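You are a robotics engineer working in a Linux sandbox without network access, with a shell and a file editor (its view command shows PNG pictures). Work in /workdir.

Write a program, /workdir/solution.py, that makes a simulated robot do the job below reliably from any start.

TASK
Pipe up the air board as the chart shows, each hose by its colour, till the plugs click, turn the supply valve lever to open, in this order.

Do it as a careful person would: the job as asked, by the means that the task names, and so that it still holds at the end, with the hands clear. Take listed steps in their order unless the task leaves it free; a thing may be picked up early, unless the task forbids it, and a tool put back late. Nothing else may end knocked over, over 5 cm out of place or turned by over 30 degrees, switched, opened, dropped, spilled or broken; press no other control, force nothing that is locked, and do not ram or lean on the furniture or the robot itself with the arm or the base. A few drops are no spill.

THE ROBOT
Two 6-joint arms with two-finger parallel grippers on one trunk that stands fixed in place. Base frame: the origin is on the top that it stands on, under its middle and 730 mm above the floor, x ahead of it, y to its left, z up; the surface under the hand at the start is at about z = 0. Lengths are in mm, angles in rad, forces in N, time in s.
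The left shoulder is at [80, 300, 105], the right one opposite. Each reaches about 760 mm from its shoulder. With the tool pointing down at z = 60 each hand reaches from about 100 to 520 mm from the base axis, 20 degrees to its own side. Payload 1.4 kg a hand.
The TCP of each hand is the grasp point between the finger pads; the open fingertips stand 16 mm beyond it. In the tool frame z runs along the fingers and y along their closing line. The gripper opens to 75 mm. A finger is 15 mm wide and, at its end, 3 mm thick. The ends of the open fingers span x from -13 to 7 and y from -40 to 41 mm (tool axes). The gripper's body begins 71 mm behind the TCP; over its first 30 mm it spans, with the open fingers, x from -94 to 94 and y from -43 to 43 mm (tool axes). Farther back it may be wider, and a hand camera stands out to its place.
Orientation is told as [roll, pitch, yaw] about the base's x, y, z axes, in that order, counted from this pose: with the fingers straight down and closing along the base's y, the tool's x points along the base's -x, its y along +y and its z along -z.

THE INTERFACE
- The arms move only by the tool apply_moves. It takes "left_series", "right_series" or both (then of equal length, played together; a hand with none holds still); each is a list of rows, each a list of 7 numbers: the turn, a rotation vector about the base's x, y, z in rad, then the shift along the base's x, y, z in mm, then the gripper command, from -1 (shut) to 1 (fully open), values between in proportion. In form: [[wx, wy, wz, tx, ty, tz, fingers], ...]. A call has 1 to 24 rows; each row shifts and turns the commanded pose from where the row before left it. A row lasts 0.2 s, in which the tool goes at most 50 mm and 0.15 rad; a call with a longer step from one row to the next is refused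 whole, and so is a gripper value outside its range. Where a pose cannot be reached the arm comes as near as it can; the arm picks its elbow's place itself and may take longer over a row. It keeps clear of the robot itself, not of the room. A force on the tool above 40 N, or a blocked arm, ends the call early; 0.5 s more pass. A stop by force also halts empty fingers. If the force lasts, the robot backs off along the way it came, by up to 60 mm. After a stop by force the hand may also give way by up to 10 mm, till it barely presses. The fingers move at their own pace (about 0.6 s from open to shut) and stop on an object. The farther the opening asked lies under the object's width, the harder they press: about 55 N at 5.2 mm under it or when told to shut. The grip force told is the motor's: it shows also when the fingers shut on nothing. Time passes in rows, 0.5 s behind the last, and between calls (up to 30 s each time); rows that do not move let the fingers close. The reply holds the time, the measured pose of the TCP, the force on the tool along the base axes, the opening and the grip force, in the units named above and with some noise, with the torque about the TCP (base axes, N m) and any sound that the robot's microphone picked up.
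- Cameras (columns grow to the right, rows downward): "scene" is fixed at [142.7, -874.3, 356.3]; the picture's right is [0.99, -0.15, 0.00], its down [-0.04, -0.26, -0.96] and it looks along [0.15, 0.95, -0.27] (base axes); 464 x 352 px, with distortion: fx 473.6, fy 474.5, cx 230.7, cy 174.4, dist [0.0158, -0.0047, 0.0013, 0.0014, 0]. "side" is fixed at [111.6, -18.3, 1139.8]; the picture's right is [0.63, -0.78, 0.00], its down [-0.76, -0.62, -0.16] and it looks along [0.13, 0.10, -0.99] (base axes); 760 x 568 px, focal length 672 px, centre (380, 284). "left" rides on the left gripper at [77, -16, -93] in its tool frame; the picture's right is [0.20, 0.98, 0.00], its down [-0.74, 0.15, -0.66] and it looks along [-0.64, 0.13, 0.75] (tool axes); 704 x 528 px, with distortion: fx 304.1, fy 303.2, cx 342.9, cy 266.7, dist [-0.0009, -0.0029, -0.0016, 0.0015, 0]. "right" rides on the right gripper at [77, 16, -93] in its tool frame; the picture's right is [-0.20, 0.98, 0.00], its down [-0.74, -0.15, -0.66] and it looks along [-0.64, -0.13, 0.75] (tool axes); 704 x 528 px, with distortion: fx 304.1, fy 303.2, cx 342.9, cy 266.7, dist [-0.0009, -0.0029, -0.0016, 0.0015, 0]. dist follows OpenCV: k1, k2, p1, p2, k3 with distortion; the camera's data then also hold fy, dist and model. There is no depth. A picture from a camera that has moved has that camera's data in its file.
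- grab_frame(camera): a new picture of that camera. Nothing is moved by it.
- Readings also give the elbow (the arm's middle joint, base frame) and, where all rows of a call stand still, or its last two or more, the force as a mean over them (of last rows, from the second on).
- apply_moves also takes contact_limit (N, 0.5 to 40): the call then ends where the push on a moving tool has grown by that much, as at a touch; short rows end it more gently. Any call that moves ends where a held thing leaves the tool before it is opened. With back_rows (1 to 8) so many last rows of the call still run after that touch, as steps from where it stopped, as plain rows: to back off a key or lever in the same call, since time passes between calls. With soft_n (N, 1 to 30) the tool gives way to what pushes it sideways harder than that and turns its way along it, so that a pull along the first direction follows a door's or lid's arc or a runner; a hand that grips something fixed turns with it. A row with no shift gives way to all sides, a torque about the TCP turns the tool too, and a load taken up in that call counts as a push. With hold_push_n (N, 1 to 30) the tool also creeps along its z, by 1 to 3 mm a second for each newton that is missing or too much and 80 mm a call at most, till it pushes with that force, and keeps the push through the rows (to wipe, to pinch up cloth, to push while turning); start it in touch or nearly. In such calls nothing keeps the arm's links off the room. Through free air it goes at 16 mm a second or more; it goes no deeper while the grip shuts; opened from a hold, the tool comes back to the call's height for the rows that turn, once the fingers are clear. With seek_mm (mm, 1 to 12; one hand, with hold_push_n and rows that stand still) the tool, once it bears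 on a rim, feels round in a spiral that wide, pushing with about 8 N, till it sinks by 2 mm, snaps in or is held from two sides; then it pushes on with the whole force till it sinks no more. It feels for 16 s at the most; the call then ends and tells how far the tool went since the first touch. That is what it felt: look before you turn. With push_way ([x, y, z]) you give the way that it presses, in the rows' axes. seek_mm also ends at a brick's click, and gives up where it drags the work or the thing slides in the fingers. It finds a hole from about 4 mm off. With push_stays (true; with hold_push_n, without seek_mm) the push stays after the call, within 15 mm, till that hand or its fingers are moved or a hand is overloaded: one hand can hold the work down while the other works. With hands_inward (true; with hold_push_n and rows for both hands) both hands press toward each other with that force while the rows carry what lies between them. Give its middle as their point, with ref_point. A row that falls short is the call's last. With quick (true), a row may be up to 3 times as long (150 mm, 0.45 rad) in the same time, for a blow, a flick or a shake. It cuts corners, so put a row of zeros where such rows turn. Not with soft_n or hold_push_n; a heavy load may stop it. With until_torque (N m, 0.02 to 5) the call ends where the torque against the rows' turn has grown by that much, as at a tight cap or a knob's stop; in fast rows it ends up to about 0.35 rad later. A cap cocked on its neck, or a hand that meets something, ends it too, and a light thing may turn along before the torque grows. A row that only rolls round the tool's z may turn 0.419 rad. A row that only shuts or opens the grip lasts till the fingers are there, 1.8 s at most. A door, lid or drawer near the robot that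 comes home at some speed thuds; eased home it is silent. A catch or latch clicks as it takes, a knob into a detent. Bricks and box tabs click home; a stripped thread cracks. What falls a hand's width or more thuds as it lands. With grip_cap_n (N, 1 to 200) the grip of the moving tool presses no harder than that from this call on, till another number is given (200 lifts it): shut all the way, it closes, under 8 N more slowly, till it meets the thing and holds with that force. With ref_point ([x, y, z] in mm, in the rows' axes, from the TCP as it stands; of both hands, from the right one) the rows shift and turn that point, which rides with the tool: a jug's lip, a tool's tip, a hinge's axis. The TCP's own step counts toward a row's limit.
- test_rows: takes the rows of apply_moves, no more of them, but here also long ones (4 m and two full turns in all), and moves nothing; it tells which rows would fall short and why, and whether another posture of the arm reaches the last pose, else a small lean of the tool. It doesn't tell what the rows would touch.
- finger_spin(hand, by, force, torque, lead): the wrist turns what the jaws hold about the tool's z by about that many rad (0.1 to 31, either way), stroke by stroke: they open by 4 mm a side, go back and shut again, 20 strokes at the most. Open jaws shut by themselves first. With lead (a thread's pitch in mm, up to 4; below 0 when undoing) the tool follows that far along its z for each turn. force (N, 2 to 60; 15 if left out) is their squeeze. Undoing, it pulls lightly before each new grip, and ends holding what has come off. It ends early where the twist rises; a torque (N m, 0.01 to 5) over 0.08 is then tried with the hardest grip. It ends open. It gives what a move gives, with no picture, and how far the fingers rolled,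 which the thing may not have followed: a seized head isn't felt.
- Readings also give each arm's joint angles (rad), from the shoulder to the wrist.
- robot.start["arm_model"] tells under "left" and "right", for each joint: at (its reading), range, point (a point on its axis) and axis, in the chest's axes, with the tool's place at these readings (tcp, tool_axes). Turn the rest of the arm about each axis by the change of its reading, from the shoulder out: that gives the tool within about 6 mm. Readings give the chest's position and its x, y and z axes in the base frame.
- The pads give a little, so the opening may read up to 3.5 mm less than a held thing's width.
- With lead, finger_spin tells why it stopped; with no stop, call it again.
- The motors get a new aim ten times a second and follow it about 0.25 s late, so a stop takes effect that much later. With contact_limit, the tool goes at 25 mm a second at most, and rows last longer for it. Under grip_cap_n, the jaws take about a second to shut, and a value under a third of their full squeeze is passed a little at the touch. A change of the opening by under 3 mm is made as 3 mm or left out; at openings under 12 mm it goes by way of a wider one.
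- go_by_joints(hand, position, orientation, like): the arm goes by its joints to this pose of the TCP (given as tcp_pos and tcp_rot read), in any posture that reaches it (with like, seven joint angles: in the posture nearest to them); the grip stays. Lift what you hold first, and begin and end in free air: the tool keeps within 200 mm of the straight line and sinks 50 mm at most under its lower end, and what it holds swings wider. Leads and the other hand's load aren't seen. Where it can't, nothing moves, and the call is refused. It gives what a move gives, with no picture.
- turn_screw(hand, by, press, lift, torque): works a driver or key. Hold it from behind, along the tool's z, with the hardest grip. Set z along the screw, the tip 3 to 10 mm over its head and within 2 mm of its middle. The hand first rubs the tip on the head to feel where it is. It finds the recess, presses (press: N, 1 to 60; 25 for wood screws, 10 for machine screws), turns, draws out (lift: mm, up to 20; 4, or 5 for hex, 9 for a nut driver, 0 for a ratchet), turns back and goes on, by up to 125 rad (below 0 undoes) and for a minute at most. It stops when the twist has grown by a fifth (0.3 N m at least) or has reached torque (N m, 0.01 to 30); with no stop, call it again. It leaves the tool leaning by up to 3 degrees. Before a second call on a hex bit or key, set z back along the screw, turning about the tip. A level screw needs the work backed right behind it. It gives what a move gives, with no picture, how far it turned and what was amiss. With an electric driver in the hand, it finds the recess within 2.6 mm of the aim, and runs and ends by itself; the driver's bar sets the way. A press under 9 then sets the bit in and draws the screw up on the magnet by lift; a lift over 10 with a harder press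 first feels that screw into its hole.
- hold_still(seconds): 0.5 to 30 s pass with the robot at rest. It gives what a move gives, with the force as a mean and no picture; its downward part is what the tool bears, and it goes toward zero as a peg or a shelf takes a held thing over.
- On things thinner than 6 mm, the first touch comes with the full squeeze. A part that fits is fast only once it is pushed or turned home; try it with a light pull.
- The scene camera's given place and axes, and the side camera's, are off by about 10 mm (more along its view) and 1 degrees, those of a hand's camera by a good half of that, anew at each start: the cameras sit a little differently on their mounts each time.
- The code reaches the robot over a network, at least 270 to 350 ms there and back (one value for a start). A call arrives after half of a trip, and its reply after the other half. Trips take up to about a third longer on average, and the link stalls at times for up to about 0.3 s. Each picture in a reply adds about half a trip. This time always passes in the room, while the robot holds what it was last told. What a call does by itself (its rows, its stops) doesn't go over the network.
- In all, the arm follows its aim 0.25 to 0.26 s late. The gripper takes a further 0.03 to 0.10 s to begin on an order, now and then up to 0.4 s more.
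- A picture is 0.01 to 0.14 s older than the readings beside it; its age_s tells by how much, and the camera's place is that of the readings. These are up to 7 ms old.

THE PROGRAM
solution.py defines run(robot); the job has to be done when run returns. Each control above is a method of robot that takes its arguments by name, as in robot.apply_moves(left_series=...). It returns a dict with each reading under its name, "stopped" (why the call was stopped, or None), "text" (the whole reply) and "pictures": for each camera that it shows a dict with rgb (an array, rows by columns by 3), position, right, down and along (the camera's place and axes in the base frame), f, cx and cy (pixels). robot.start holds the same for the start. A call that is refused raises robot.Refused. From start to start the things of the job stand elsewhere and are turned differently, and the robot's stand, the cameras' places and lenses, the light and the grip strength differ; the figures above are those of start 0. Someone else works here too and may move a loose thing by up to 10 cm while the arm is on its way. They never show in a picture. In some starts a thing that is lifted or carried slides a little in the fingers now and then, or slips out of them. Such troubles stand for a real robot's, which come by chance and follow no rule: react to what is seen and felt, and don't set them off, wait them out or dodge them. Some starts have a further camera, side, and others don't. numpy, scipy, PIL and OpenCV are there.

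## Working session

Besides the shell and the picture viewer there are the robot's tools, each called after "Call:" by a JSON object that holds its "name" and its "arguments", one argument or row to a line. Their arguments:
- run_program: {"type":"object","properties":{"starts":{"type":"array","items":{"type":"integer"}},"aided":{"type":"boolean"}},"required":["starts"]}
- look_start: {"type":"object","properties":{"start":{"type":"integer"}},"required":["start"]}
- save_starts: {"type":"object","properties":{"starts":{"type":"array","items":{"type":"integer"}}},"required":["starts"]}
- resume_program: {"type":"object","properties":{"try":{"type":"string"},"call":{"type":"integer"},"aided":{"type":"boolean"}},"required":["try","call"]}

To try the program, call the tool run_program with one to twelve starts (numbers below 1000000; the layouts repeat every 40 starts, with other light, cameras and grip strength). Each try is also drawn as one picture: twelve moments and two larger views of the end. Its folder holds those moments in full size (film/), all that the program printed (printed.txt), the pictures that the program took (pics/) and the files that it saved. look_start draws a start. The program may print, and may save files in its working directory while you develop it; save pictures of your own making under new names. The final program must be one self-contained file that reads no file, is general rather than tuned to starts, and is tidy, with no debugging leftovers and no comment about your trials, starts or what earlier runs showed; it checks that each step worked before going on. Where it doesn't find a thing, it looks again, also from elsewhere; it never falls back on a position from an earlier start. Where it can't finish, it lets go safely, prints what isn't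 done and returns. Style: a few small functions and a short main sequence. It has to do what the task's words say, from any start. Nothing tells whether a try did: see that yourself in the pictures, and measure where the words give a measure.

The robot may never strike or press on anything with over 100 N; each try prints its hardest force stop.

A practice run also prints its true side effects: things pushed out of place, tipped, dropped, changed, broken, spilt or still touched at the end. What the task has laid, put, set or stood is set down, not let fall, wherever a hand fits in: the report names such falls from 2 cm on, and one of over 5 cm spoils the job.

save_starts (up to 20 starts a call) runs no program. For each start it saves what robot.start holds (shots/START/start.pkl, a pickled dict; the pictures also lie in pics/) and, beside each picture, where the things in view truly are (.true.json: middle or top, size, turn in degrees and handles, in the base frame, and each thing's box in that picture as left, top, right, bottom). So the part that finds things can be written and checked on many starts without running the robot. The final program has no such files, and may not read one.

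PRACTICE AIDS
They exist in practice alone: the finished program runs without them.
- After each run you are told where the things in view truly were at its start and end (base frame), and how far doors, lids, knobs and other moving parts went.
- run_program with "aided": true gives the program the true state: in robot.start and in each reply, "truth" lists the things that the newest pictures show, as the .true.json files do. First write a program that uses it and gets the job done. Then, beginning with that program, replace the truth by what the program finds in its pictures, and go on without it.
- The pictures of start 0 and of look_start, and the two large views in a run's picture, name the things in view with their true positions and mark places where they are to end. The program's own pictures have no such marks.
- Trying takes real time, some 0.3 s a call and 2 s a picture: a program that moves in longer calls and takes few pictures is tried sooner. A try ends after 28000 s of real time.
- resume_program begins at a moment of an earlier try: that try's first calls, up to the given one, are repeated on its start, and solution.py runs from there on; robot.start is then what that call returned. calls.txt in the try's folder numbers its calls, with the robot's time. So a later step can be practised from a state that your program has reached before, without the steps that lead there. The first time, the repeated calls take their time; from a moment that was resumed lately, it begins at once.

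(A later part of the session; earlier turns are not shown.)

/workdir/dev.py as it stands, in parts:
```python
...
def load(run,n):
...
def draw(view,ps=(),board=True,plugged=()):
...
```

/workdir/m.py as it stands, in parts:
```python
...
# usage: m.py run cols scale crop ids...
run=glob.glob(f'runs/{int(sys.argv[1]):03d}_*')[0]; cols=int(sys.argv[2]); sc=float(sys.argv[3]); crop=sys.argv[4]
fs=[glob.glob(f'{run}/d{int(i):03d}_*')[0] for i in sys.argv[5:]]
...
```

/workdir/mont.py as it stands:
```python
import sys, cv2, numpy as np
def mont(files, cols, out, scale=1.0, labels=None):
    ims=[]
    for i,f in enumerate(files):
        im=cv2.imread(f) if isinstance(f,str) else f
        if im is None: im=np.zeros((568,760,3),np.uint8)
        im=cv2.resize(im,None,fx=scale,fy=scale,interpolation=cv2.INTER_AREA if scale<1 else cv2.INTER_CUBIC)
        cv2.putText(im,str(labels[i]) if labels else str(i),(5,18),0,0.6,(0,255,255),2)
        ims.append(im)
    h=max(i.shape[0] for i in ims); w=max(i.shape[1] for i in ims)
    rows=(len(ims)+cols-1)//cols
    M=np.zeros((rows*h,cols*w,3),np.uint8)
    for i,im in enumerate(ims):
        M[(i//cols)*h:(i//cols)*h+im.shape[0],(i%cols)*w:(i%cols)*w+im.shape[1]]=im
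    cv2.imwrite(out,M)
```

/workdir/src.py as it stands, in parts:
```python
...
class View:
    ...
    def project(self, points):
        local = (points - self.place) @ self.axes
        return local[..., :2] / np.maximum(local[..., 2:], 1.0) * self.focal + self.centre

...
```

```bash
cd /workdir && cat > tr.py <<'E'
import sys,re,glob
# usage: tr.py run from_view to_view
run=glob.glob(f'runs/{int(sys.argv[1]):03d}_*')[0]; a,b=int(sys.argv[2]),int(sys.argv[3]); n=0; out=[]
for l in open(run+'/trace.txt'):
    l=re.sub(r'\s+',' ',l).strip().replace('[ ','[')
    m=re.match(r'look (\d+)',l)
    if m: n=int(m[1])
    if not a<=n<=b or l.startswith(('seen','test')): continue
    l=l.replace("the arm was blocked; the commanded pose is now the measured","BLOCKED").replace('stopped in row','row').replace(' (right hand):','').replace(' (left hand):','')
    if m:
        mm=re.search(r'miss (\[.*?\]) (\[.*?\])',l)
        big=mm and max(abs(float(x)) for x in mm[2][1:-1].split())>2
        out[-1:]=[(out[-1] if out else '')+f' |v{n}'+(' UNPL' if 'UNPL' in l else '')+(f' miss{mm[2]}' if big else '')]
    elif l.startswith(('held','over','down','near')) and re.match(r'\w+ \d+ ',l):
        out[-1]+=' '+(re.search(r'yaw.*',l)[0] if l.startswith('held') else l[:4]+' '+re.search(r'\[.*',l)[0])
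    elif l.startswith('in hand'): out[-1]+=' '+re.sub(r'\] \[.*?\]',']',l,1).replace('in hand','h')
    else: out.append(re.sub(r' w (11.90|28.\d+)','',l).replace('mv ','').replace(' tip ',' ').replace(' rpy ',' '))
print('\n'.join(out))
E
python tr.py 15 72 172
```

```text
 |v72 miss[3.0 -0.5 1.9]
job green B [-70.1 -225.3 6.2] yaw 20.84 q 1.39 crowd 0.00 cost -0.50
job green DOWN [-90.0 -426.1 6.3] yaw -29.17 q 1.48 crowd 0.00 cost 0.00
job blue S [-212.5 -253.8 6.5] yaw -82.01 q 1.08 crowd 0.01 cost 0.56
job blue P [-144.8 -265.3 6.5] yaw -103.76 q 1.12 crowd 0.03 cost 1.11
job red A [-88.2 -282.4 6.5] yaw -48.34 q 1.15 crowd 0.03 cost 1.61
job red UP [-133.2 -324.9 6.2] yaw -31.45 q 1.42 crowd 0.00 cost 2.00
job white N [-56.6 135.4 6.3] yaw 6.44 q 1.52 crowd 0.00 cost 2.50
job white OUT [-45.6 35.0 6.3] yaw 7.19 q 1.56 crowd 0.00 cost 3.00
job yellow IN [-142.9 157.7 6.7] yaw -8.28 q 1.54 crowd 0.00 cost 4.00
job yellow T [-167.8 51.8 6.7] yaw -11.14 q 1.48 crowd 0.00 cost 3.50
CONNECT green B [-70.1 -225.3 6.2] ('right', -0.3, False) None
r t 325.90 10 [-72.7 -221.1 83.7] [2.6 -17.7 21.1] F [-2.5 -2.8 -1.2] w 27.90 |v73 miss[-4.1 -1.3 -6.0] near [-70.1 -222.9 6.0] yaw 17 tilt -1 q 1.23
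r t 328.40 4 [-71.0 -220.1 42.4] [0.7 -18.0 16.6] F [1.8 -0.5 0.6] w 27.90 |v74 over [-69.6 -222.8 5.9] yaw 17 tilt -5 q 0.92
r t 330.50 3 [-75.2 -223.5 16.6] [-0.2 -17.2 16.8] F [-0.5 1.2 0.9] w 27.90 |v75 over [-70.2 -222.9 6.4] yaw 17 tilt -5 q 0.87
r t 333.00 4 [-75.1 -223.6 2.3] [-0.2 -17.6 16.6] F [-0.2 0.8 3.9] w 27.90 |v76 down [-70.2 -222.7 6.5] yaw 17 tilt -5 q 0.87
r t 335.50 3 [-75.3 -223.3 1.8] [-0.3 -17.7 16.9] F [0.5 -0.1 2.8]
held [-6.3 -0.0 -2.8] [-92.3 0.0 38.4] width 11.90
r t 337.40 5 [-79.7 -227.0 15.5] [-0.8 -15.9 17.1] F [0.5 -0.4 -1.3]
r t 339.40 5 [-78.7 -226.9 65.3] [-0.7 -16.0 17.2] F [0.2 -0.4 -2.3]
r t 341.20 4 [-69.8 -218.3 73.6] [1.8 -17.7 -0.2] F [-4.6 -3.4 -2.9] |v77 yaw 0 tilt -4 q 0.85 h [-6.0 -0.2 -2.9] stem [-37.3 -216.7 76.4]
r t 343.70 4 [-43.9 -216.2 47.0] [2.1 -22.0 -0.8] F [1.2 1.5 0.8] |v78 yaw -1 tilt 0 q 0.78 h [-5.4 -0.2 -3.4] stem [-13.6 -216.4 51.6]
r t 345.70 2 [-36.3 -221.9 38.3] [1.5 -21.8 0.2] F [-1.9 0.0 -1.1] |v79 yaw -0 tilt 0 q 0.79 h [-5.1 -0.1 -3.6] stem [-4.9 -222.7 44.0]
r t 347.80 2 [-34.8 -222.0 35.7] [1.1 -21.7 0.3] F [-2.7 -2.4 -1.6] |v80 yaw 0 tilt -1 q 0.84 h [-4.6 0.1 -4.2] stem [-4.7 -222.0 40.5]
r t 349.90 2 [-31.7 -220.0 40.7] [1.3 -21.8 0.3] F [-4.5 -1.7 -0.6] |v81 yaw 0 tilt -0 q 0.75 h [-6.0 -0.3 -2.7] stem [0.5 -220.0 45.2]
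r t 352.60 5 [-25.9 -220.1 39.9] [0.9 -21.2 0.3] F [-2.7 -1.2 -2.2]
r t 357.10 18 [-20.7 -220.0 39.3] [1.0 -22.0 0.6] F [-3.4 -3.1 -2.4] |v82 yaw 1 tilt 2 q 0.73 h [-6.5 0.0 -3.0] stem [12.0 -219.5 45.3]
r t 362.30 18 [-14.5 -219.0 39.0] [1.4 -23.1 0.7] F [-0.4 -0.9 -2.8] heard: snap |v83 yaw 1 tilt 2 q 0.82 h [-5.9 -0.3 -3.1] stem [17.5 -220.0 44.6]
r t 364.80 3 [-18.0 -221.3 37.9] [1.0 -22.2 0.3] F [-1.0 0.1 -1.1] w 27.90
r t 366.70 5 [-29.5 -224.4 80.8] [0.5 -21.0 0.6] F [0.0 -0.3 -1.8] w 27.90
NOTE CONNECT green B r-0.3 t=367 v83 True real 545
r t 369.80 11 [-219.3 -485.7 133.0] [-3.7 -7.7 0.4] F [1.4 0.3 0.8] w 27.90
l t 372.30 8 [-203.5 4.0 136.1] [-0.0 -5.9 -0.2] F [-0.9 3.0 -2.0] |v84
l t 375.80 8 [-199.1 221.0 135.4] [0.2 -7.5 0.5] F [-1.0 -0.9 0.0] |v85 miss[0.5 -2.3 0.1]
r t 379.20 8 [-224.7 -242.3 131.8] [5.1 -6.0 0.3] F [0.9 -1.2 -1.1] w 27.90 |v86 miss[-0.4 0.2 3.3]
r t 382.70 8 [-218.5 -486.4 134.6] [-4.7 -6.9 -0.5] F [-2.6 0.2 -2.2] w 27.90 |v87 miss[3.0 0.5 2.1]
l t 386.10 8 [-122.1 1.8 136.0] [-0.7 -6.3 -0.5] F [-2.2 2.7 -2.0] |v88
l t 389.60 8 [-122.7 241.9 134.7] [0.6 -6.8 0.5] F [-2.8 -1.1 -2.5] |v89 miss[-0.5 -2.6 0.6]
l t 392.10 4 [-192.6 223.5 136.5] [0.2 -7.6 -0.0] F [1.7 -1.0 1.8]
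r t 394.60 8 [-139.4 -247.7 137.0] [4.0 -6.4 0.5] F [-4.0 -3.3 -3.0] w 27.90 |v90 miss[1.1 -0.7 -2.8]
r t 398.10 9 [-143.2 -506.1 131.9] [-3.4 -5.9 -0.3] F [-2.4 0.7 -1.1] w 27.90 |v91
r t 400.60 4 [-210.3 -477.1 132.7] [-0.2 -7.9 0.2] F [2.0 -0.4 -0.5] w 27.90
l t 403.80 11 [-168.4 -108.4 136.3] [-0.8 -5.4 -0.5] F [-2.2 3.5 -2.6] |v92 miss[3.8 1.9 -1.5]
l t 407.30 8 [-158.7 109.5 134.4] [1.1 -6.6 0.4] F [1.7 -2.3 1.8] |v93
l t 410.60 8 [-160.9 341.6 134.6] [-0.1 -7.7 0.0] F [-2.3 -3.1 -3.0] |v94
l t 413.40 5 [-196.8 220.6 137.5] [-1.2 -7.1 -0.4] F [2.0 1.4 1.5]
r t 416.60 11 [-184.5 -128.6 137.3] [6.4 -5.2 0.0] F [-2.0 -3.3 -1.8] w 27.90 |v95 miss[-1.3 -1.2 -2.9]
r t 420.10 8 [-170.9 -367.1 133.7] [-2.2 -7.7 -0.7] F [1.4 1.9 1.3] w 27.90 |v96 miss[2.7 0.2 1.4]
r t 423.40 8 [-192.8 -610.5 134.1] [-4.9 -4.4 0.6] F [-2.3 1.4 -1.8] w 27.90 |v97
r t 426.10 5 [-205.0 -475.1 134.3] [1.4 -8.8 0.6] F [3.2 0.1 1.8] w 27.90
job green DOWN [-90.0 -376.5 6.2] yaw -34.46 q 1.44 crowd 0.00 cost -5.00
job blue S [-55.3 -220.3 6.4] yaw -70.24 q 1.04 crowd 0.00 cost 0.50
job blue P [-214.0 -256.8 6.8] yaw -84.52 q 1.29 crowd 0.01 cost 1.06
job red A [-88.2 -284.3 6.3] yaw -47.85 q 1.38 crowd 0.00 cost 1.50
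job red UP [-138.1 -332.3 6.4] yaw -33.55 q 1.55 crowd 0.15 cost 2.61
job white N [-57.1 135.2 6.5] yaw 5.82 q 1.58 crowd 0.00 cost 2.50
job white OUT [-45.1 34.8 6.0] yaw 7.13 q 1.54 crowd 0.00 cost 3.00
job yellow IN [-142.7 157.7 6.4] yaw -8.64 q 1.54 crowd 0.00 cost 4.00
job yellow T [-168.0 52.6 6.7] yaw -12.36 q 1.50 crowd 0.00 cost 3.50
CONNECT green DOWN [-90.0 -376.5 6.2] ('right', -0.3, False) None
r t 428.80 7 [-99.6 -364.2 78.4] [5.1 -14.4 -35.6] F [-2.4 -1.6 -0.9] w 27.90 |v98 near [-89.6 -377.7 6.5] yaw -33 tilt -0 q 1.39
r t 431.20 4 [-87.5 -371.6 42.4] [1.1 -17.9 -34.1] F [1.4 0.3 1.2] w 27.90 |v99 over [-89.9 -377.2 6.8] yaw -34 tilt -2 q 0.85
r t 433.40 3 [-94.5 -373.7 17.3] [-0.2 -17.6 -33.7] F [0.5 -0.9 1.3] w 27.90 |v100 over [-89.7 -377.1 6.6] yaw -33 tilt -2 q 0.85
r t 435.90 4 [-94.4 -375.2 2.1] [-0.6 -17.4 -32.8] F [-0.6 -0.2 4.1] w 27.90 |v101 down [-89.4 -377.2 6.4] yaw -33 tilt -2 q 0.81
r t 438.30 3 [-93.6 -373.6 1.7] [-0.1 -17.5 -32.7] F [0.5 0.7 3.6]
held [-6.6 -0.0 -2.8] [-94.1 -0.0 33.9] width 11.90
r t 440.20 5 [-98.5 -374.8 20.3] [-1.0 -16.6 -32.3] F [-0.6 0.5 -1.7]
r t 441.90 4 [-98.5 -374.8 64.8] [-1.2 -16.6 -32.2] F [1.0 0.1 -1.6]
r t 444.00 6 [-73.9 -427.9 71.2] [-3.2 -18.3 0.4] F [-2.9 1.1 0.1] |v102 yaw -1 tilt -0 q 0.85 h [-5.4 0.1 -3.7] stem [-41.7 -427.4 75.8]
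r t 446.50 4 [-43.8 -425.7 41.1] [-2.6 -18.6 1.6] F [-3.2 0.2 -2.1] |v103 yaw -1 tilt -1 q 0.69 h [-6.0 -0.1 -3.2] stem [-12.6 -426.1 45.0]
r t 448.50 2 [-35.0 -426.0 40.8] [-2.9 -19.6 2.5] F [-2.5 0.2 -1.1] |v104 yaw 1 tilt 1 q 0.72 h [-6.0 -0.2 -3.2] stem [-2.9 -425.3 46.3]
r t 450.60 2 [-33.9 -425.9 39.9] [-2.7 -19.7 2.5] F [-2.0 0.5 -0.1] |v105 yaw 1 tilt 0 q 0.65 h [-6.0 -0.0 -3.1] stem [-1.9 -425.2 45.4]
r t 453.40 5 [-27.7 -425.8 39.8] [-2.7 -19.5 2.5] F [-5.2 0.3 -0.5]
r t 457.90 18 [-22.1 -426.2 39.3] [-2.8 -20.1 2.8] F [-0.3 0.4 -1.4] |v106 yaw 1 tilt -2 q 0.80 h [-8.3 -0.1 -2.1] stem [12.6 -425.3 43.0]
r t 461.70 18 [-18.7 -426.3 39.2] [-3.0 -20.5 3.0] F [-1.1 1.2 -4.6] row 10 BLOCKED one |v107 yaw 2 tilt 3 q 0.74 h [-6.4 -0.1 -3.2] stem [13.6 -424.9 45.8]
r t 465.10 18 [-15.7 -426.2 39.2] [-2.9 -21.1 2.8] F [0.6 1.6 -4.8] heard: snap row 9 BLOCKED one |v108 yaw 2 tilt 4 q 0.73 h [-6.7 -0.1 -2.9] stem [16.9 -424.6 45.8]
r t 467.60 3 [-12.4 -425.6 39.4] [-2.9 -21.9 3.0] F [1.0 0.2 -0.1] w 27.90
r t 469.50 5 [-21.9 -424.9 82.4] [-2.9 -21.7 3.3] F [0.7 -0.5 -2.2] w 27.90
NOTE CONNECT green DOWN r-0.3 t=470 v108 True real 670
r t 471.80 7 [-215.5 -482.8 135.1] [-1.8 -8.0 0.1] F [1.4 0.4 1.6] w 27.90
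l t 474.30 8 [-209.0 5.0 133.5] [0.5 -4.7 -0.2] F [-0.2 1.8 -0.4] |v109 miss[2.7 2.4 0.1]
l t 477.70 8 [-199.7 218.4 135.9] [0.1 -7.4 0.3] F [-1.3 -1.4 -0.7] |v110
r t 481.00 8 [-230.0 -240.3 133.0] [5.2 -4.6 -0.0] F [-0.8 -2.9 -0.8] w 27.90 |v111 miss[1.1 -3.3 1.4]
r t 484.40 8 [-220.0 -488.0 135.1] [-4.5 -7.0 -0.7] F [-1.3 2.0 -1.0] w 27.90 |v112 miss[3.3 1.2 1.8]
l t 487.70 8 [-119.3 1.3 135.3] [-0.9 -6.6 -0.1] F [-2.5 2.0 -1.1] |v113
l t 491.10 8 [-123.9 242.0 135.3] [1.0 -6.8 0.1] F [-2.4 -0.8 -2.0] |v114 miss[0.1 -2.2 0.5]
l t 493.60 4 [-191.5 222.8 136.8] [0.2 -7.7 0.2] F [1.3 -1.2 2.0]
r t 496.20 8 [-140.3 -246.5 136.1] [3.8 -6.5 0.8] F [-4.2 -2.9 -3.3] w 27.90 |v115 miss[0.2 -1.2 -3.1]
r t 499.70 9 [-139.5 -504.7 135.0] [-3.3 -6.8 -0.2] F [-1.5 1.0 -2.9] w 27.90 |v116 miss[2.2 1.0 0.7]
r t 502.20 4 [-211.9 -477.8 134.0] [-0.4 -7.7 0.3] F [2.7 0.8 0.7] w 27.90
l t 505.30 11 [-169.3 -108.5 134.6] [-0.5 -5.3 -0.6] F [-1.8 2.8 -2.3] |v117 miss[3.3 2.1 -1.5]
l t 508.80 8 [-160.3 110.6 133.9] [0.9 -6.7 0.6] F [2.5 -0.9 1.1] |v118
l t 512.20 8 [-160.9 340.0 134.9] [-0.4 -7.7 -0.2] F [-2.2 -2.0 -2.9] |v119 miss[1.0 -2.1 -0.5]
l t 514.90 5 [-197.6 220.4 137.8] [-0.8 -6.8 -0.3] F [1.6 0.1 1.6]
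r t 518.10 11 [-187.1 -125.1 138.1] [6.5 -4.9 -0.1] F [-2.1 -3.3 -2.2] w 27.90 |v120 miss[-1.2 -2.8 -2.0]
r t 521.70 8 [-172.8 -371.3 132.7] [-2.3 -7.7 -0.5] F [2.4 0.9 1.5] w 27.90 |v121
r t 525.00 8 [-190.8 -611.8 135.5] [-4.6 -4.9 0.6] F [-3.3 2.9 -2.4] w 27.90 |v122
r t 527.80 5 [-207.8 -472.5 135.5] [1.2 -8.7 0.5] F [3.4 -1.4 2.2] w 27.90
job blue S [-60.1 -242.8 6.5] yaw -74.37 q 1.14 crowd 0.00 cost 0.50
job blue P [-211.4 -253.5 6.4] yaw -89.37 q 1.08 crowd 0.00 cost 1.00
job red A [-88.2 -284.3 6.4] yaw -47.26 q 1.30 crowd 0.00 cost 1.50
job red UP [-141.3 -331.1 6.6] yaw -26.90 q 0.80 crowd 0.07 cost 12.28
job white N [-56.9 135.0 6.4] yaw 5.97 q 1.58 crowd 0.00 cost 2.50
job white OUT [-45.4 34.9 6.2] yaw 7.26 q 1.58 crowd 0.00 cost 3.00
job yellow IN [-142.9 157.6 6.5] yaw -8.43 q 1.54 crowd 0.00 cost 4.00
job yellow T [-167.2 53.3 6.2] yaw -14.14 q 1.46 crowd 0.00 cost 3.50
CONNECT blue S [-60.1 -242.8 6.5] ('left', -0.42, False) None
l t 532.20 15 [-63.0 -231.6 78.9] [0.9 -24.1 -73.8] F [-3.9 4.3 -2.5] |v123 miss[5.2 4.6 -4.0]
NOTE CONNECT blue S l-0.42 t=532 v123 False real 726
l t 534.50 3 [-56.3 -227.0 99.5] [2.0 -23.0 -73.5] F [1.8 -1.7 -0.1]
l t 538.40 15 [-207.1 217.5 134.8] [-0.3 -6.6 -0.5] F [2.2 -2.1 0.7]
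l t 541.00 8 [-203.3 3.9 133.7] [0.2 -6.0 -0.4] F [-0.7 2.1 -1.5] |v124
l t 544.50 8 [-198.3 217.6 135.7] [0.6 -8.0 0.6] F [-1.3 -1.0 -0.8] |v125
r t 547.90 8 [-229.5 -239.4 132.6] [5.1 -4.7 -0.5] F [-1.8 -2.6 -1.7] w 27.90 |v126 miss[0.1 -3.4 0.2]
r t 551.20 8 [-220.1 -487.2 136.0] [-4.1 -6.5 -0.6] F [-2.1 1.4 -1.4] w 27.90 |v127 miss[3.1 0.5 0.8]
l t 554.60 8 [-122.6 1.2 134.8] [-1.0 -6.1 -0.3] F [-2.4 2.1 -1.9] |v128
l t 558.00 8 [-124.8 239.4 135.3] [0.9 -6.5 0.5] F [-2.5 -0.5 -1.6] |v129 miss[0.5 -2.1 0.1]
l t 560.60 4 [-190.4 222.7 136.4] [0.1 -7.7 -0.2] F [1.9 0.6 1.5]
r t 563.10 8 [-135.9 -245.5 137.4] [3.6 -7.2 0.5] F [-1.7 -0.7 -1.6] w 27.90 |v130 miss[-1.0 -1.5 -3.5]
r t 566.70 9 [-140.7 -507.2 133.0] [-3.4 -6.9 -0.3] F [-1.7 1.9 -1.5] w 27.90 |v131 miss[2.6 1.1 0.0]
r t 569.30 4 [-211.2 -476.8 135.6] [-0.1 -7.6 0.2] F [3.0 0.1 0.9] w 27.90
l t 572.50 11 [-168.3 -109.9 135.9] [-0.8 -5.4 -0.2] F [-2.5 3.5 -2.2] |v132 miss[2.7 2.3 -1.1]
l t 575.90 8 [-158.3 110.7 135.9] [1.1 -6.4 0.3] F [2.0 -0.7 2.2] |v133
l t 579.30 8 [-165.4 339.4 133.5] [-0.4 -8.0 0.0] F [-2.0 -1.8 -1.2] |v134
l t 581.90 5 [-194.0 220.8 136.8] [-0.8 -7.2 -0.3] F [1.4 0.1 0.7]
r t 585.00 11 [-187.8 -124.9 137.5] [6.0 -5.0 0.2] F [-3.6 -5.3 -3.6] w 27.90 |v135 miss[-1.3 -2.9 -2.3]
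r t 588.50 8 [-172.8 -371.6 133.3] [-2.3 -7.7 -0.4] F [1.6 1.9 2.5] w 27.90 |v136 miss[2.2 0.8 1.6]
r t 591.80 8 [-192.3 -612.4 136.1] [-4.6 -4.7 0.6] F [-2.9 2.1 -1.7] w 27.90 |v137
r t 594.50 5 [-206.6 -473.9 135.6] [1.4 -9.0 0.2] F [0.9 -0.9 1.5] w 27.90
job blue S [-60.0 -242.7 6.4] yaw -74.61 q 1.03 crowd 0.00 cost 3.50
job blue P [-211.7 -257.2 6.9] yaw -89.16 q 1.36 crowd 0.00 cost 1.00
job red A [-88.1 -283.2 6.3] yaw -50.53 q 1.28 crowd 0.00 cost 1.50
job red UP [-137.2 -333.1 6.6] yaw -33.30 q 0.77 crowd 0.06 cost 12.22
job white N [-57.0 135.2 6.3] yaw 6.07 q 1.56 crowd 0.00 cost 2.50
job white OUT [-46.0 35.5 6.5] yaw 6.68 q 1.58 crowd 0.00 cost 3.00
job yellow IN [-143.0 157.7 6.6] yaw -8.29 q 1.52 crowd 0.00 cost 4.00
job yellow T [-167.9 52.6 6.7] yaw -12.45 q 1.52 crowd 0.00 cost 3.50
CONNECT blue P [-211.7 -257.2 6.9] ('left', -0.3, False) None
l t 598.80 15 [-215.0 -246.4 77.8] [0.9 -16.8 -88.6] F [-1.7 5.7 -1.8] |v138 miss[4.9 4.0 -2.2] near [-214.6 -257.0 6.6] yaw -88 tilt 0 q 1.48
l t 601.40 4 [-214.0 -253.4 41.2] [0.0 -17.3 -88.4] F [0.7 0.0 2.1] |v139 over [-214.3 -256.5 6.9] yaw -88 tilt 0 q 0.91
l t 603.60 3 [-214.3 -250.7 17.6] [0.3 -17.2 -88.6] F [0.5 -0.2 2.0] |v140 over [-212.9 -256.5 6.8] yaw -89 tilt -0 q 0.91
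l t 606.10 4 [-213.0 -251.2 2.7] [0.1 -17.0 -88.7] F [0.5 -1.0 3.9] |v141 down [-212.5 -256.8 7.1] yaw -89 tilt -2 q 0.81
l t 608.50 3 [-215.3 -251.5 2.6] [-0.8 -17.4 -88.5] F [-0.3 -2.1 3.9]
held [-6.4 0.0 -2.7] [-94.6 0.0 32.5] width 11.90
l t 610.30 5 [-216.8 -248.4 16.2] [-1.3 -16.1 -88.5] F [-0.2 2.6 -1.6]
l t 612.30 5 [-215.7 -249.4 61.4] [-1.4 -15.7 -88.5] F [-0.6 0.9 -2.2]
l t 616.00 14 [-76.4 -120.5 75.6] [2.1 -17.7 -1.0] F [0.0 -0.8 -1.0] |v142 miss[-3.2 -5.3 1.3] yaw -2 tilt -1 q 0.69 h [-5.7 0.1 -3.2] stem [-47.5 -126.9 81.5]
l t 618.60 5 [-43.6 -120.3 47.7] [1.0 -19.4 1.1] F [0.3 -1.6 1.3] |v143 yaw 1 tilt 1 q 0.71 h [-5.6 0.2 -3.3] stem [-11.6 -119.7 52.8]
l t 620.80 2 [-36.9 -116.4 35.7] [1.8 -18.9 0.2] F [0.6 -0.9 0.2] |v144 yaw 1 tilt -0 q 0.65 h [-5.5 0.2 -3.4] stem [-4.7 -115.8 40.9]
l t 623.00 2 [-32.1 -120.3 40.1] [1.4 -19.2 0.4] F [-2.8 2.8 -0.8] |v145 yaw 0 tilt 0 q 0.75 h [-5.0 0.1 -4.0] stem [-1.0 -120.1 45.6]
l t 625.80 5 [-25.7 -119.6 39.3] [1.9 -18.8 0.2] F [-3.3 3.8 -1.6]
l t 630.30 18 [-20.1 -121.3 39.6] [1.7 -19.6 0.3] F [-1.6 1.9 -1.2] |v146 yaw 0 tilt 1 q 0.68 h [-5.6 0.2 -3.5] stem [12.2 -119.7 44.8]
l t 635.70 18 [-14.2 -120.7 38.4] [1.6 -20.4 0.5] F [0.6 0.9 -1.8] heard: snap |v147 yaw 1 tilt 1 q 0.73 h [-5.4 0.2 -3.4] stem [17.9 -119.4 44.3]
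l t 638.50 3 [-15.0 -119.3 38.6] [1.7 -20.3 0.5] F [1.2 -0.4 0.5] w 27.90
l t 640.40 5 [-29.5 -117.1 77.7] [2.8 -18.3 -0.0] F [1.2 0.5 -1.6] w 27.90
NOTE CONNECT blue P l-0.3 t=640 v147 True real 850
l t 641.90 3 [-45.4 -118.9 100.4] [2.6 -18.1 -0.1] F [0.9 0.4 -1.4] w 27.90
l t 645.20 12 [-201.4 218.4 146.3] [-0.9 -8.0 1.0] F [1.2 -0.3 1.1] w 27.90
l t 647.70 8 [-206.1 1.6 134.1] [-0.2 -5.8 -0.5] F [-1.4 1.8 -1.9] w 27.90 |v148
l t 651.00 8 [-199.6 218.4 137.3] [0.5 -7.9 0.3] F [-0.9 -0.7 0.4] w 27.90 |v149 miss[1.4 -2.2 0.6]
r t 654.50 8 [-228.8 -237.4 134.4] [4.9 -4.2 -0.3] F [-0.2 -1.4 -1.9] w 27.90 |v150 miss[0.3 -3.6 0.3]
r t 657.80 8 [-221.9 -489.5 135.2] [-4.3 -7.1 -0.4] F [-1.3 0.8 -0.6] w 27.90 |v151 miss[2.9 0.6 0.5]
job blue S [-66.2 11.6 6.3] yaw 27.03 q 1.44 crowd 0.01 cost -3.94
job red A [-87.9 -281.4 6.5] yaw -52.03 q 1.21 crowd 0.01 cost 1.56
job red UP [-142.2 -339.1 6.5] yaw -35.73 q 1.29 crowd 0.01 cost 2.06
job white N [-56.3 135.4 6.2] yaw 5.81 q 1.48 crowd 0.00 cost 2.50
job white OUT [-45.5 35.0 6.3] yaw 7.50 q 1.53 crowd 0.07 cost 3.28
job yellow IN [-143.1 157.6 6.6] yaw -8.44 q 1.52 crowd 0.00 cost 4.00
job yellow T [-167.8 52.0 6.5] yaw -11.22 q 1.53 crowd 0.00 cost 3.50
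CONNECT blue S [-66.2 11.6 6.3] ('left', -0.3, False) None
l t 661.70 9 [-76.6 11.5 75.5] [0.2 -15.1 26.3] F [-4.8 4.0 -2.2] w 27.90 |v152 near [-66.7 11.8 6.7] yaw 27 tilt 0 q 1.50
l t 664.20 4 [-67.6 5.9 42.1] [-0.8 -17.8 27.4] F [0.5 0.8 1.1] w 27.90 |v153 over [-66.9 11.7 6.7] yaw 27 tilt -0 q 0.94
l t 666.40 3 [-71.5 8.3 16.0] [0.1 -17.4 27.1] F [-1.1 1.2 -0.3] w 27.90 |v154 over [-66.9 11.7 6.9] yaw 27 tilt 1 q 0.91
l t 668.80 4 [-72.9 9.4 1.8] [0.2 -17.2 27.1] F [-0.9 -0.6 1.5] w 27.90 |v155 UNPL down [-67.6 11.7 7.1] yaw 27 tilt 0 q 0.95
l t 671.50 3 [-72.8 9.4 1.2] [0.3 -17.1 27.1] F [-0.4 1.0 2.4]
held [-7.2 -0.0 -4.0] [-95.8 -0.0 28.7] width 11.90
l t 673.40 5 [-76.4 11.5 19.0] [1.4 -16.4 26.7] F [0.3 0.4 -1.8]
l t 675.30 5 [-75.5 10.9 65.6] [1.4 -16.4 26.7] F [-0.1 -0.1 -1.7]
l t 677.20 5 [-67.3 24.6 69.5] [-0.4 -17.7 0.7] F [1.9 -2.2 0.4] |v156 yaw 0 tilt 2 q 0.82 h [-7.6 -0.0 -3.8] stem [-35.2 24.0 75.8]
l t 679.80 4 [-50.5 26.4 41.5] [-0.5 -16.4 0.2] F [-5.6 1.3 -0.8] |v157 yaw 0 tilt -3 q 0.77 h [-9.3 -0.2 -3.0] stem [-14.7 26.2 45.9]
l t 681.90 2 [-35.3 20.4 43.4] [-1.7 -19.8 0.4] F [0.2 0.4 1.0] |v158 yaw -0 tilt 3 q 0.80 h [-7.4 -0.1 -3.9] stem [-2.1 20.3 50.8]
l t 684.00 2 [-35.8 26.0 36.5] [-1.6 -19.6 0.1] F [1.4 -1.1 1.0] |v159 yaw -1 tilt 3 q 0.83 h [-7.1 -0.2 -4.3] stem [-3.4 25.3 44.2]
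l t 686.80 5 [-33.2 27.9 32.6] [-0.9 -19.0 -0.1] F [-3.5 0.8 -1.0]
l t 691.30 18 [-33.0 28.4 32.4] [-0.8 -18.8 -0.5] F [-0.8 -0.3 -0.4] |v160 yaw -0 tilt -3 q 0.77 h [-9.1 -0.0 -3.0] stem [1.7 28.2 37.0]
l t 693.70 4 [-45.4 28.3 30.6] [-1.2 -19.0 -0.6] F [3.0 -0.9 0.3] |v161 yaw -1 tilt -1 q 0.84 h [-9.1 -0.1 -3.1] stem [-9.0 29.7 35.7]
l t 695.90 2 [-40.5 25.3 35.9] [-1.6 -19.5 0.6] F [-0.2 0.9 -1.8] |v162 yaw -0 tilt 3 q 0.82 h [-7.3 -0.1 -4.1] stem [-7.9 25.2 43.7]
l t 698.10 2 [-35.6 23.7 45.7] [-1.1 -18.0 0.6] F [-2.7 0.3 -2.2] |v163 yaw -0 tilt 2 q 0.85 h [-7.4 -0.1 -3.9] stem [-2.9 22.3 53.2]
l t 700.10 2 [-33.5 24.3 41.9] [-1.1 -18.2 0.8] F [-0.5 -0.5 0.2] |v164 yaw 0 tilt 2 q 0.76 h [-7.7 -0.1 -3.7] stem [0.0 24.3 49.0]
l t 702.30 2 [-35.6 25.2 37.1] [-1.1 -18.1 0.8] F [-0.2 -0.7 0.4] |v165 yaw 0 tilt 1 q 0.85 h [-7.2 -0.1 -4.2] stem [-2.4 25.3 43.7]
l t 704.40 2 [-35.5 25.4 36.7] [-1.0 -17.9 0.8] F [-0.2 -1.0 0.6] |v166 yaw 0 tilt 1 q 0.81 h [-7.7 -0.1 -3.7] stem [-1.9 25.5 43.2]
l t 706.50 2 [-35.8 24.8 36.7] [-1.0 -18.0 0.7] F [-0.9 -1.0 -0.2] |v167 yaw 0 tilt 1 q 0.81 h [-7.8 -0.1 -3.7] stem [-1.8 25.4 43.1]
l t 708.70 2 [-36.2 25.2 36.7] [-0.9 -17.9 0.8] F [1.0 -0.1 -0.3] |v168 yaw 0 tilt 1 q 0.83 h [-7.2 -0.2 -4.2] stem [-3.0 25.5 43.5]
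l t 710.70 2 [-37.5 25.7 36.5] [-0.8 -17.6 0.7] F [-1.5 1.0 -0.9] |v169 yaw -0 tilt 1 q 0.76 h [-7.4 -0.1 -4.0] stem [-4.2 26.1 42.9]
l t 712.90 2 [-35.8 25.2 39.8] [-1.0 -17.8 0.7] F [-0.5 0.6 -1.0] |v170 yaw -0 tilt 1 q 0.81 h [-7.1 -0.2 -4.4] stem [-2.8 25.3 46.9]
l t 714.90 2 [-35.6 25.4 40.0] [-0.9 -17.8 0.7] F [-1.8 0.7 -0.8]
l t 716.90 5 [-30.5 26.0 39.2] [-0.8 -17.5 0.8] F [-4.3 1.3 -1.5]
l t 721.40 18 [-24.6 25.7 39.2] [-0.9 -18.2 1.0] F [0.0 -0.6 -1.2] |v171 yaw 1 tilt -3 q 0.81 h [-9.0 -0.1 -3.2] stem [10.4 25.5 43.5]
l t 726.60 18 [-19.9 23.6 38.4] [-1.0 -19.2 1.0] F [0.1 1.1 -2.7] heard: snap |v172 yaw 1 tilt 2 q 0.90 h [-9.9 -0.2 -3.1] stem [16.4 25.2 45.5]
l t 729.10 3 [-22.4 25.9 38.1] [-0.8 -18.7 1.1] F [1.7 -1.4 -0.6] w 27.90
l t 731.00 5 [-35.7 28.9 81.7] [-0.0 -17.1 0.5] F [0.0 0.3 -1.1] w 27.90
NOTE CONNECT blue S l-0.3 t=731 v172 True real 979
l t 733.70 9 [-199.9 217.4 143.3] [-0.8 -7.4 0.8] F [0.4 0.1 0.0] w 27.90
l t 736.30 8 [-206.3 1.8 135.3] [-0.3 -6.1 -0.6] F [-1.5 1.8 -1.2] w 27.90/workdir/tr.py:16: DeprecationWarning: 'count' is passed as positional argument
  elif l.startswith('in hand'): out[-1]+=' '+re.sub(r'\] \[.*?\]',']',l,1).replace('in hand','h')
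```

```bash
cd /workdir && cat > sv.py <<'E'
import sys,glob,dev,cv2,numpy as np
from mont import mont
# usage: sv.py run cols scale crop ids...   crop: f full, t top, c centre, r raw centre, R raw full
run=glob.glob(f'runs/{int(sys.argv[1]):03d}_*')[0]; cols=int(sys.argv[2]); sc=float(sys.argv[3]); crop=sys.argv[4]; ims=[]
for i in sys.argv[5:]:
    v=dev.load(run,int(i)); im=dev.draw(v,v.plugs,plugged=v.plugged) if crop not in 'rR' else cv2.resize(v.rgb[:,:,::-1],None,fx=2,fy=2,interpolation=cv2.INTER_CUBIC)
    if crop in 'cr':
        u,w=(v.project(v.tip)*2).astype(int); im=im[max(w-190,0):w+170,u-130:u+130]
    elif crop=='t': im=im[:760]
    ims.append(im)
mont(ims,cols,'v/a.png',sc,sys.argv[5:])
E
python sv.py 15 6 1.0 r 17 18 19 20 23 24 130 134 135 137 140 145
```

```text
(no output)
```

View /workdir/v/a.png

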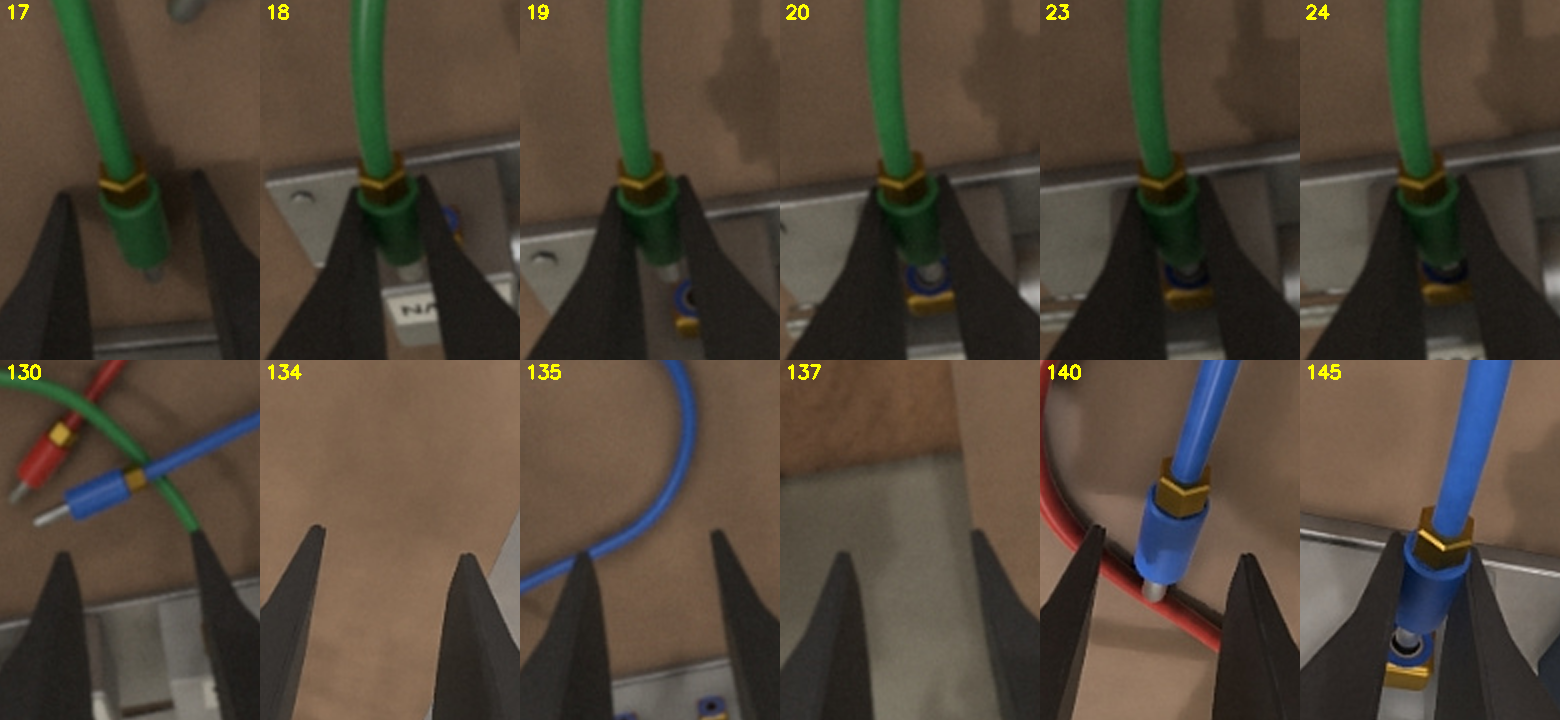

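```bash
cd /workdir && sed -i "s/l,1).replace/l,count=1).replace/" tr.py && python tr.py 15 173 441 | grep -E "^CONNECT|^held|^[lr] t [0-9.]+ 18 " | sed 's/ t [0-9.]* 18//; s/ F \[[^]]*\]//; s/ q 0\.[0-9]*//; s/BLOCKED one/B/' | awk 'NR<=62'
```

```text
CONNECT red A [-87.3 -281.4 6.7] ('right', -0.3, False) None
held [-7.7 0.0 -2.7] [-94.5 -0.0 32.7] width 11.90
r [-23.5 -171.4 39.4] [-18.5 -18.5 6.0] |v191 yaw 1 tilt 4 h [-7.3 -0.0 -2.9] stem [9.9 -169.4 45.9]
r [-20.5 -178.5 38.9] [-19.2 -19.6 8.8] row 9 B |v192 miss[-2.5 5.3 -0.1] yaw 1 tilt 0 h [-8.9 -0.1 -2.0] stem [12.0 -170.6 43.6]
r [-22.5 -173.1 38.9] [-18.1 -19.4 9.4] |v193 yaw 2 tilt 1 h [-8.8 0.0 -2.2] stem [11.7 -170.3 44.0]
r [-23.5 -174.0 38.9] [-16.9 -18.3 8.8] row 10 B |v194 yaw 2 tilt -2 h [-8.5 -0.1 -2.4] stem [11.2 -170.4 43.4]
r [-24.0 -173.8 39.8] [-15.8 -16.9 9.4] row 10 B |v195 yaw 5 tilt 3 h [-6.3 -0.1 -3.5] stem [8.7 -169.0 46.2]
r [-22.3 -172.7 38.9] [-17.5 -21.0 9.6] |v197 yaw 3 tilt 3 h [-7.8 0.0 -2.4] stem [10.6 -170.0 45.2]
r [-23.2 -173.2 38.9] [-17.6 -20.9 9.9] |v198 yaw 3 tilt 2 h [-7.5 -0.0 -2.8] stem [10.3 -170.2 45.0]
r [-23.0 -173.5 38.8] [-17.6 -20.7 10.0] |v199 yaw 5 tilt 3 h [-6.8 -0.2 -3.1] stem [9.3 -169.4 45.8]
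r [-21.3 -174.9 39.2] [-16.0 -20.3 9.1] row 11 B |v200 miss[-1.8 2.1 -0.0] yaw 1 tilt -1 h [-8.5 -0.0 -2.3] stem [11.4 -170.5 43.7]
r [-23.5 -172.7 39.8] [-14.8 -19.0 9.2] row 10 B |v201 yaw 2 tilt 1 h [-7.5 0.0 -2.7] stem [10.5 -170.1 44.9]
r [-21.8 -172.5 38.1] [-16.5 -22.9 9.7] |v203 yaw 4 tilt 5 h [-6.4 -0.1 -3.3] stem [9.0 -168.9 46.6]
r [-22.7 -172.6 38.8] [-16.6 -23.1 9.7] |v204 yaw 2 tilt 3 h [-7.9 0.0 -2.2] stem [11.0 -169.8 45.1]
r [-22.5 -172.6 38.8] [-16.6 -23.1 9.9] |v205 yaw 5 tilt 8 h [-12.0 0.2 -1.1] stem [14.8 -167.7 48.4]
r [-22.9 -172.8 38.9] [-16.6 -23.1 9.9] |v206 yaw 4 tilt 4 h [-6.3 -0.1 -3.4] stem [9.0 -169.1 46.4]
r [-22.6 -172.4 38.8] [-16.6 -23.1 10.0] |v207 yaw 5 tilt 5 h [-6.6 -0.0 -3.1] stem [9.4 -168.6 46.6]
r [-22.7 -169.4 39.2] [-19.2 -58.1 4.6] w 13.60 |v218 UNPL yaw -3 tilt 38 h [-24.3 -0.2 2.8] stem [13.9 -170.6 75.6]
r [-22.5 -169.3 39.2] [-17.9 -58.2 3.4] w 13.60 |v219 UNPL yaw -3 tilt 42 h [-22.7 -0.6 2.0] stem [11.2 -170.6 76.0]
r [-22.8 -168.7 39.3] [-17.4 -58.1 3.1] w 13.60 |v220 UNPL yaw -2 tilt 40 h [-17.3 -0.5 -0.1] stem [7.1 -169.5 72.0]
r [-22.8 -168.6 39.6] [-17.2 -58.2 2.8] w 13.60 |v221 UNPL yaw -6 tilt 34 h [-12.9 -0.4 -0.7] stem [5.9 -170.9 66.4]
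r [-22.6 -168.8 39.3] [-16.2 -58.4 1.9] w 13.60 |v222 UNPL yaw -5 tilt 41 h [-17.2 -0.6 -0.0] stem [7.0 -171.0 72.0]
CONNECT red UP [-40.8 -365.7 6.6] ('right', -0.3, False) None
held [-5.9 -0.0 -3.4] [-97.0 0.0 24.4] width 11.90
r [-18.0 -305.5 39.3] [-3.0 -18.6 0.9] |v250 yaw 0 tilt 2 h [-2.2 -0.0 -4.5] stem [9.9 -304.9 45.5]
r [-12.5 -304.7 39.7] [-2.9 -19.6 1.2] heard: snap |v251 yaw 1 tilt 5 h [-2.7 0.1 -4.5] stem [16.2 -304.5 47.0]
CONNECT white N [-56.9 135.4 6.3] ('left', -0.3, False) None
held [-6.6 -0.0 -3.5] [-95.9 -0.0 28.5] width 11.90
l [-33.0 249.2 33.4] [-1.4 -15.2 0.8] |v280 yaw -0 tilt -1 h [-6.7 -0.2 -3.4] stem [-0.1 249.8 38.2]
l [-24.4 249.9 39.9] [-0.8 -17.7 0.8] |v288 yaw -0 tilt 2 h [-6.7 -0.2 -3.3] stem [8.7 249.9 46.3]
l [-17.7 249.9 40.0] [-0.5 -18.8 0.4] heard: snap row 11 B |v289 yaw -0 tilt 3 h [-6.9 -0.2 -3.0] stem [15.0 250.0 46.2]
CONNECT white OUT [-41.3 81.5 6.4] ('left', -0.3, False) None
held [-7.3 0.0 -4.3] [-96.0 0.0 28.1] width 11.90
l [-24.0 170.2 39.5] [-1.0 -17.6 0.7] |v314 yaw -0 tilt 1 h [-7.5 -0.2 -3.9] stem [9.5 169.9 45.7]
l [-18.5 170.0 38.9] [-0.7 -18.7 0.7] heard: snap row 11 B |v315 yaw 0 tilt 1 h [-10.0 -0.1 -3.1] stem [17.9 170.0 45.2]
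CONNECT yellow T [-118.5 195.7 6.9] ('left', -0.3, False) None
held [-7.8 0.0 -0.3] [-95.2 0.0 30.7] width 11.90
l [-12.6 -24.8 41.2] [0.3 -21.1 0.7] |v339 yaw 1 tilt 2 h [3.7 0.1 -4.3] stem [10.2 -24.6 44.7]
l [-10.2 -24.9 40.7] [0.3 -21.3 1.0] |v340 yaw 1 tilt 2 h [3.9 0.1 -4.5] stem [12.1 -24.5 44.7]
l [-8.9 -23.3 41.3] [-0.4 -21.1 1.4] row 10 B |v341 yaw 1 tilt 3 h [4.0 0.1 -4.4] stem [12.4 -24.6 45.5]
l [-9.4 -25.0 41.2] [-1.1 -20.8 1.6] row 9 the arm was blocked (hand on something outside); the commanded pose is now the measured one |v342 yaw 1 tilt 3 h [4.0 0.1 -4.4] stem [12.5 -24.6 45.3]
l [-10.0 -25.1 41.3] [-1.8 -20.0 2.0] row 9 the arm was blocked (hand on something outside); the commanded pose is now the measured one |v343 yaw 1 tilt 2 h [3.9 0.1 -4.3] stem [12.6 -24.7 45.2]
l [-9.1 -24.9 40.7] [-1.8 -24.3 2.6] |v345 yaw 1 tilt 5 h [3.7 0.1 -4.3] stem [12.7 -24.4 45.7]
l [-9.5 -25.0 41.0] [-1.9 -24.2 2.5] |v346 yaw 1 tilt 5 h [3.8 0.1 -4.4] stem [12.7 -24.5 45.8]
l [-9.5 -25.2 41.1] [-1.9 -24.2 2.5] |v347 yaw 1 tilt 4 h [3.7 0.1 -4.5] stem [12.7 -24.5 45.6]
l [-8.2 -22.7 41.2] [-2.6 -23.7 3.2] row 10 B |v348 miss[-1.3 -2.5 0.1] yaw 1 tilt 3 h [3.7 0.1 -4.4] stem [12.8 -24.6 45.4]
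l [-9.0 -25.5 41.2] [-3.4 -23.3 2.9] row 9 the arm was blocked (hand on something outside); the commanded pose is now the measured one |v349 yaw 1 tilt 4 h [3.8 0.1 -4.4] stem [13.3 -24.6 45.8]
l [-8.3 -25.1 40.9] [-3.3 -27.6 3.6] |v351 yaw 1 tilt 7 h [4.1 0.2 -4.6] stem [12.9 -24.7 46.8]
l [-8.5 -25.4 41.6] [-3.5 -27.7 3.8] |v352 yaw 2 tilt 4 h [3.6 0.1 -4.6] stem [13.5 -24.4 45.6]
l [-8.8 -25.6 41.3] [-3.4 -27.6 3.8] |v353 yaw 2 tilt 4 h [3.7 0.1 -4.7] stem [13.3 -24.5 45.7]
l [-7.4 -23.3 41.3] [-4.1 -27.2 4.4] row 10 B |v354 miss[-1.2 -2.2 0.3] yaw 2 tilt 6 h [3.8 0.2 -4.3] stem [13.4 -24.5 46.4]
l [-8.0 -25.3 41.7] [-4.7 -26.7 4.3] row 9 the arm was blocked (hand on something outside); the commanded pose is now the measured one |v355 yaw 1 tilt 15 h [5.4 0.1 -4.7] stem [11.7 -25.1 50.4]
l [-11.9 -28.3 40.7] [-18.0 -52.0 24.5] w 13.30 |v366 UNPL yaw 19 tilt 34 h [6.1 0.1 -4.9] stem [2.4 -22.4 53.9]
l [-6.5 -20.5 47.2] [-19.4 -66.0 32.8] w 14.30 |v377 UNPL yaw 24 tilt 47 h [-9.5 -0.0 0.5] stem [14.4 -10.9 75.8]
l [-6.5 -20.5 47.4] [-18.6 -66.1 31.9] w 14.30 |v378 UNPL yaw 25 tilt 48 h [-8.5 0.1 -0.4] stem [12.8 -10.8 75.7]
l [-6.3 -20.4 48.2] [-16.8 -65.4 29.6] w 13.90 row 10 the force on the tool passed its limit at 42 N (the readings are from after the stop); the commande |v379 UNPL yaw 23 tilt 46 h [-8.0 0.3 -0.2] stem [14.0 -11.0 75.3]
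l [-6.1 -20.6 48.4] [-14.9 -66.0 27.3] w 13.60 |v380 UNPL yaw 21 tilt 48 h [-7.7 0.0 -0.0] stem [13.7 -12.5 76.0]
l [-6.2 -20.7 48.4] [-14.9 -66.1 27.2] w 13.60 |v381 UNPL yaw 20 tilt 48 h [-7.3 0.1 -0.3] stem [13.4 -13.0 75.7]
CONNECT yellow IN [-135.2 151.3 6.7] ('left', -0.3, False) None
held [-7.4 0.0 -3.1] [-95.2 -0.0 30.7] width 11.90
l [-26.5 120.5 41.1] [0.3 -15.7 -0.0] |v407 yaw -0 tilt 0 h [-6.7 -0.2 -3.3] stem [6.6 120.2 46.0]
l [-44.7 125.1 40.1] [1.1 -11.4 -0.4] row 9 B |v408 UNPL yaw -1 tilt -4 h [-6.9 -0.2 -3.1] stem [-11.1 124.6 42.8]
```

```bash
cd /workdir && grep -n -i -E "force|47" runs/015_start0/trace.txt | cut -c1-220 | head; sed -n 1,5p runs/015_start0/calls.txt; ls runs/015_start0/pics | head -5; du -sh runs/015_start0/pics
```

```text
11:    look 9 r placed [289.0 347.0] miss [ 2.2 -4.1 -2.4] [ 5.9 -0.1  0.5] tip [ -99.3 -175.0  136.5]
41:    mv r t 109.30 8 tip [-220.0 -477.0  132.4] rpy [-4.2 -6.6 -0.3] F [-2.1  1.2 -2.4] w 28.20
42:    look 13 r placed [ 88.0 140.0] miss [ 0.9 -1.2 -0.3] [ 2.5 -1.7  3.0] tip [-217.1 -478.5  135.4]
57:    mv r t 113.70 12 tip [ -57.2 -147.4   91.0] rpy [  4.9 -16.5   5.0] F [-2.9 -3.2 -1.3] w 28.20
58:    look 14 r placed [225.0 274.0] miss [-1.5  0.4  0.4] [ -6.5   0.6 -13.0] tip [ -63.8 -147.2   77.9]
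84:      in hand [-6.1 -0.0 -2.5] [-95.7  -1.6  29.1] stem [  -3.9 -424.1   47.6]
94:    mv r t 147.60 18 tip [ -25.3 -425.2   37.7] rpy [ -1.9 -22.7   2.1] F [-2.4 -0.6 -1.7] w 11.90
130:      in hand [-7.2 -0.3 -1.9] [-96.0  -0.1  27.8] stem [   9.5 -425.0   47.5]
186:    held 45 green [ -47.9 -426.0   40.1] yaw 0 tilt 4 q 0.56
193:    look 47 r placed [62.0 77.0] miss [ 0.1  0.2 -0.1] [-0.2 -0.3 -0.1] tip [ -30.9 -424.8   37.9]
1 2.2 s apply_moves
2 2.6 s grab_frame
3 5.3 s apply_moves
4 5.7 s grab_frame
5 21.9 s apply_moves
000_left.json
000_left.png
000_right.json
000_right.png
000_scene.json
215M	runs/015_start0/pics
```

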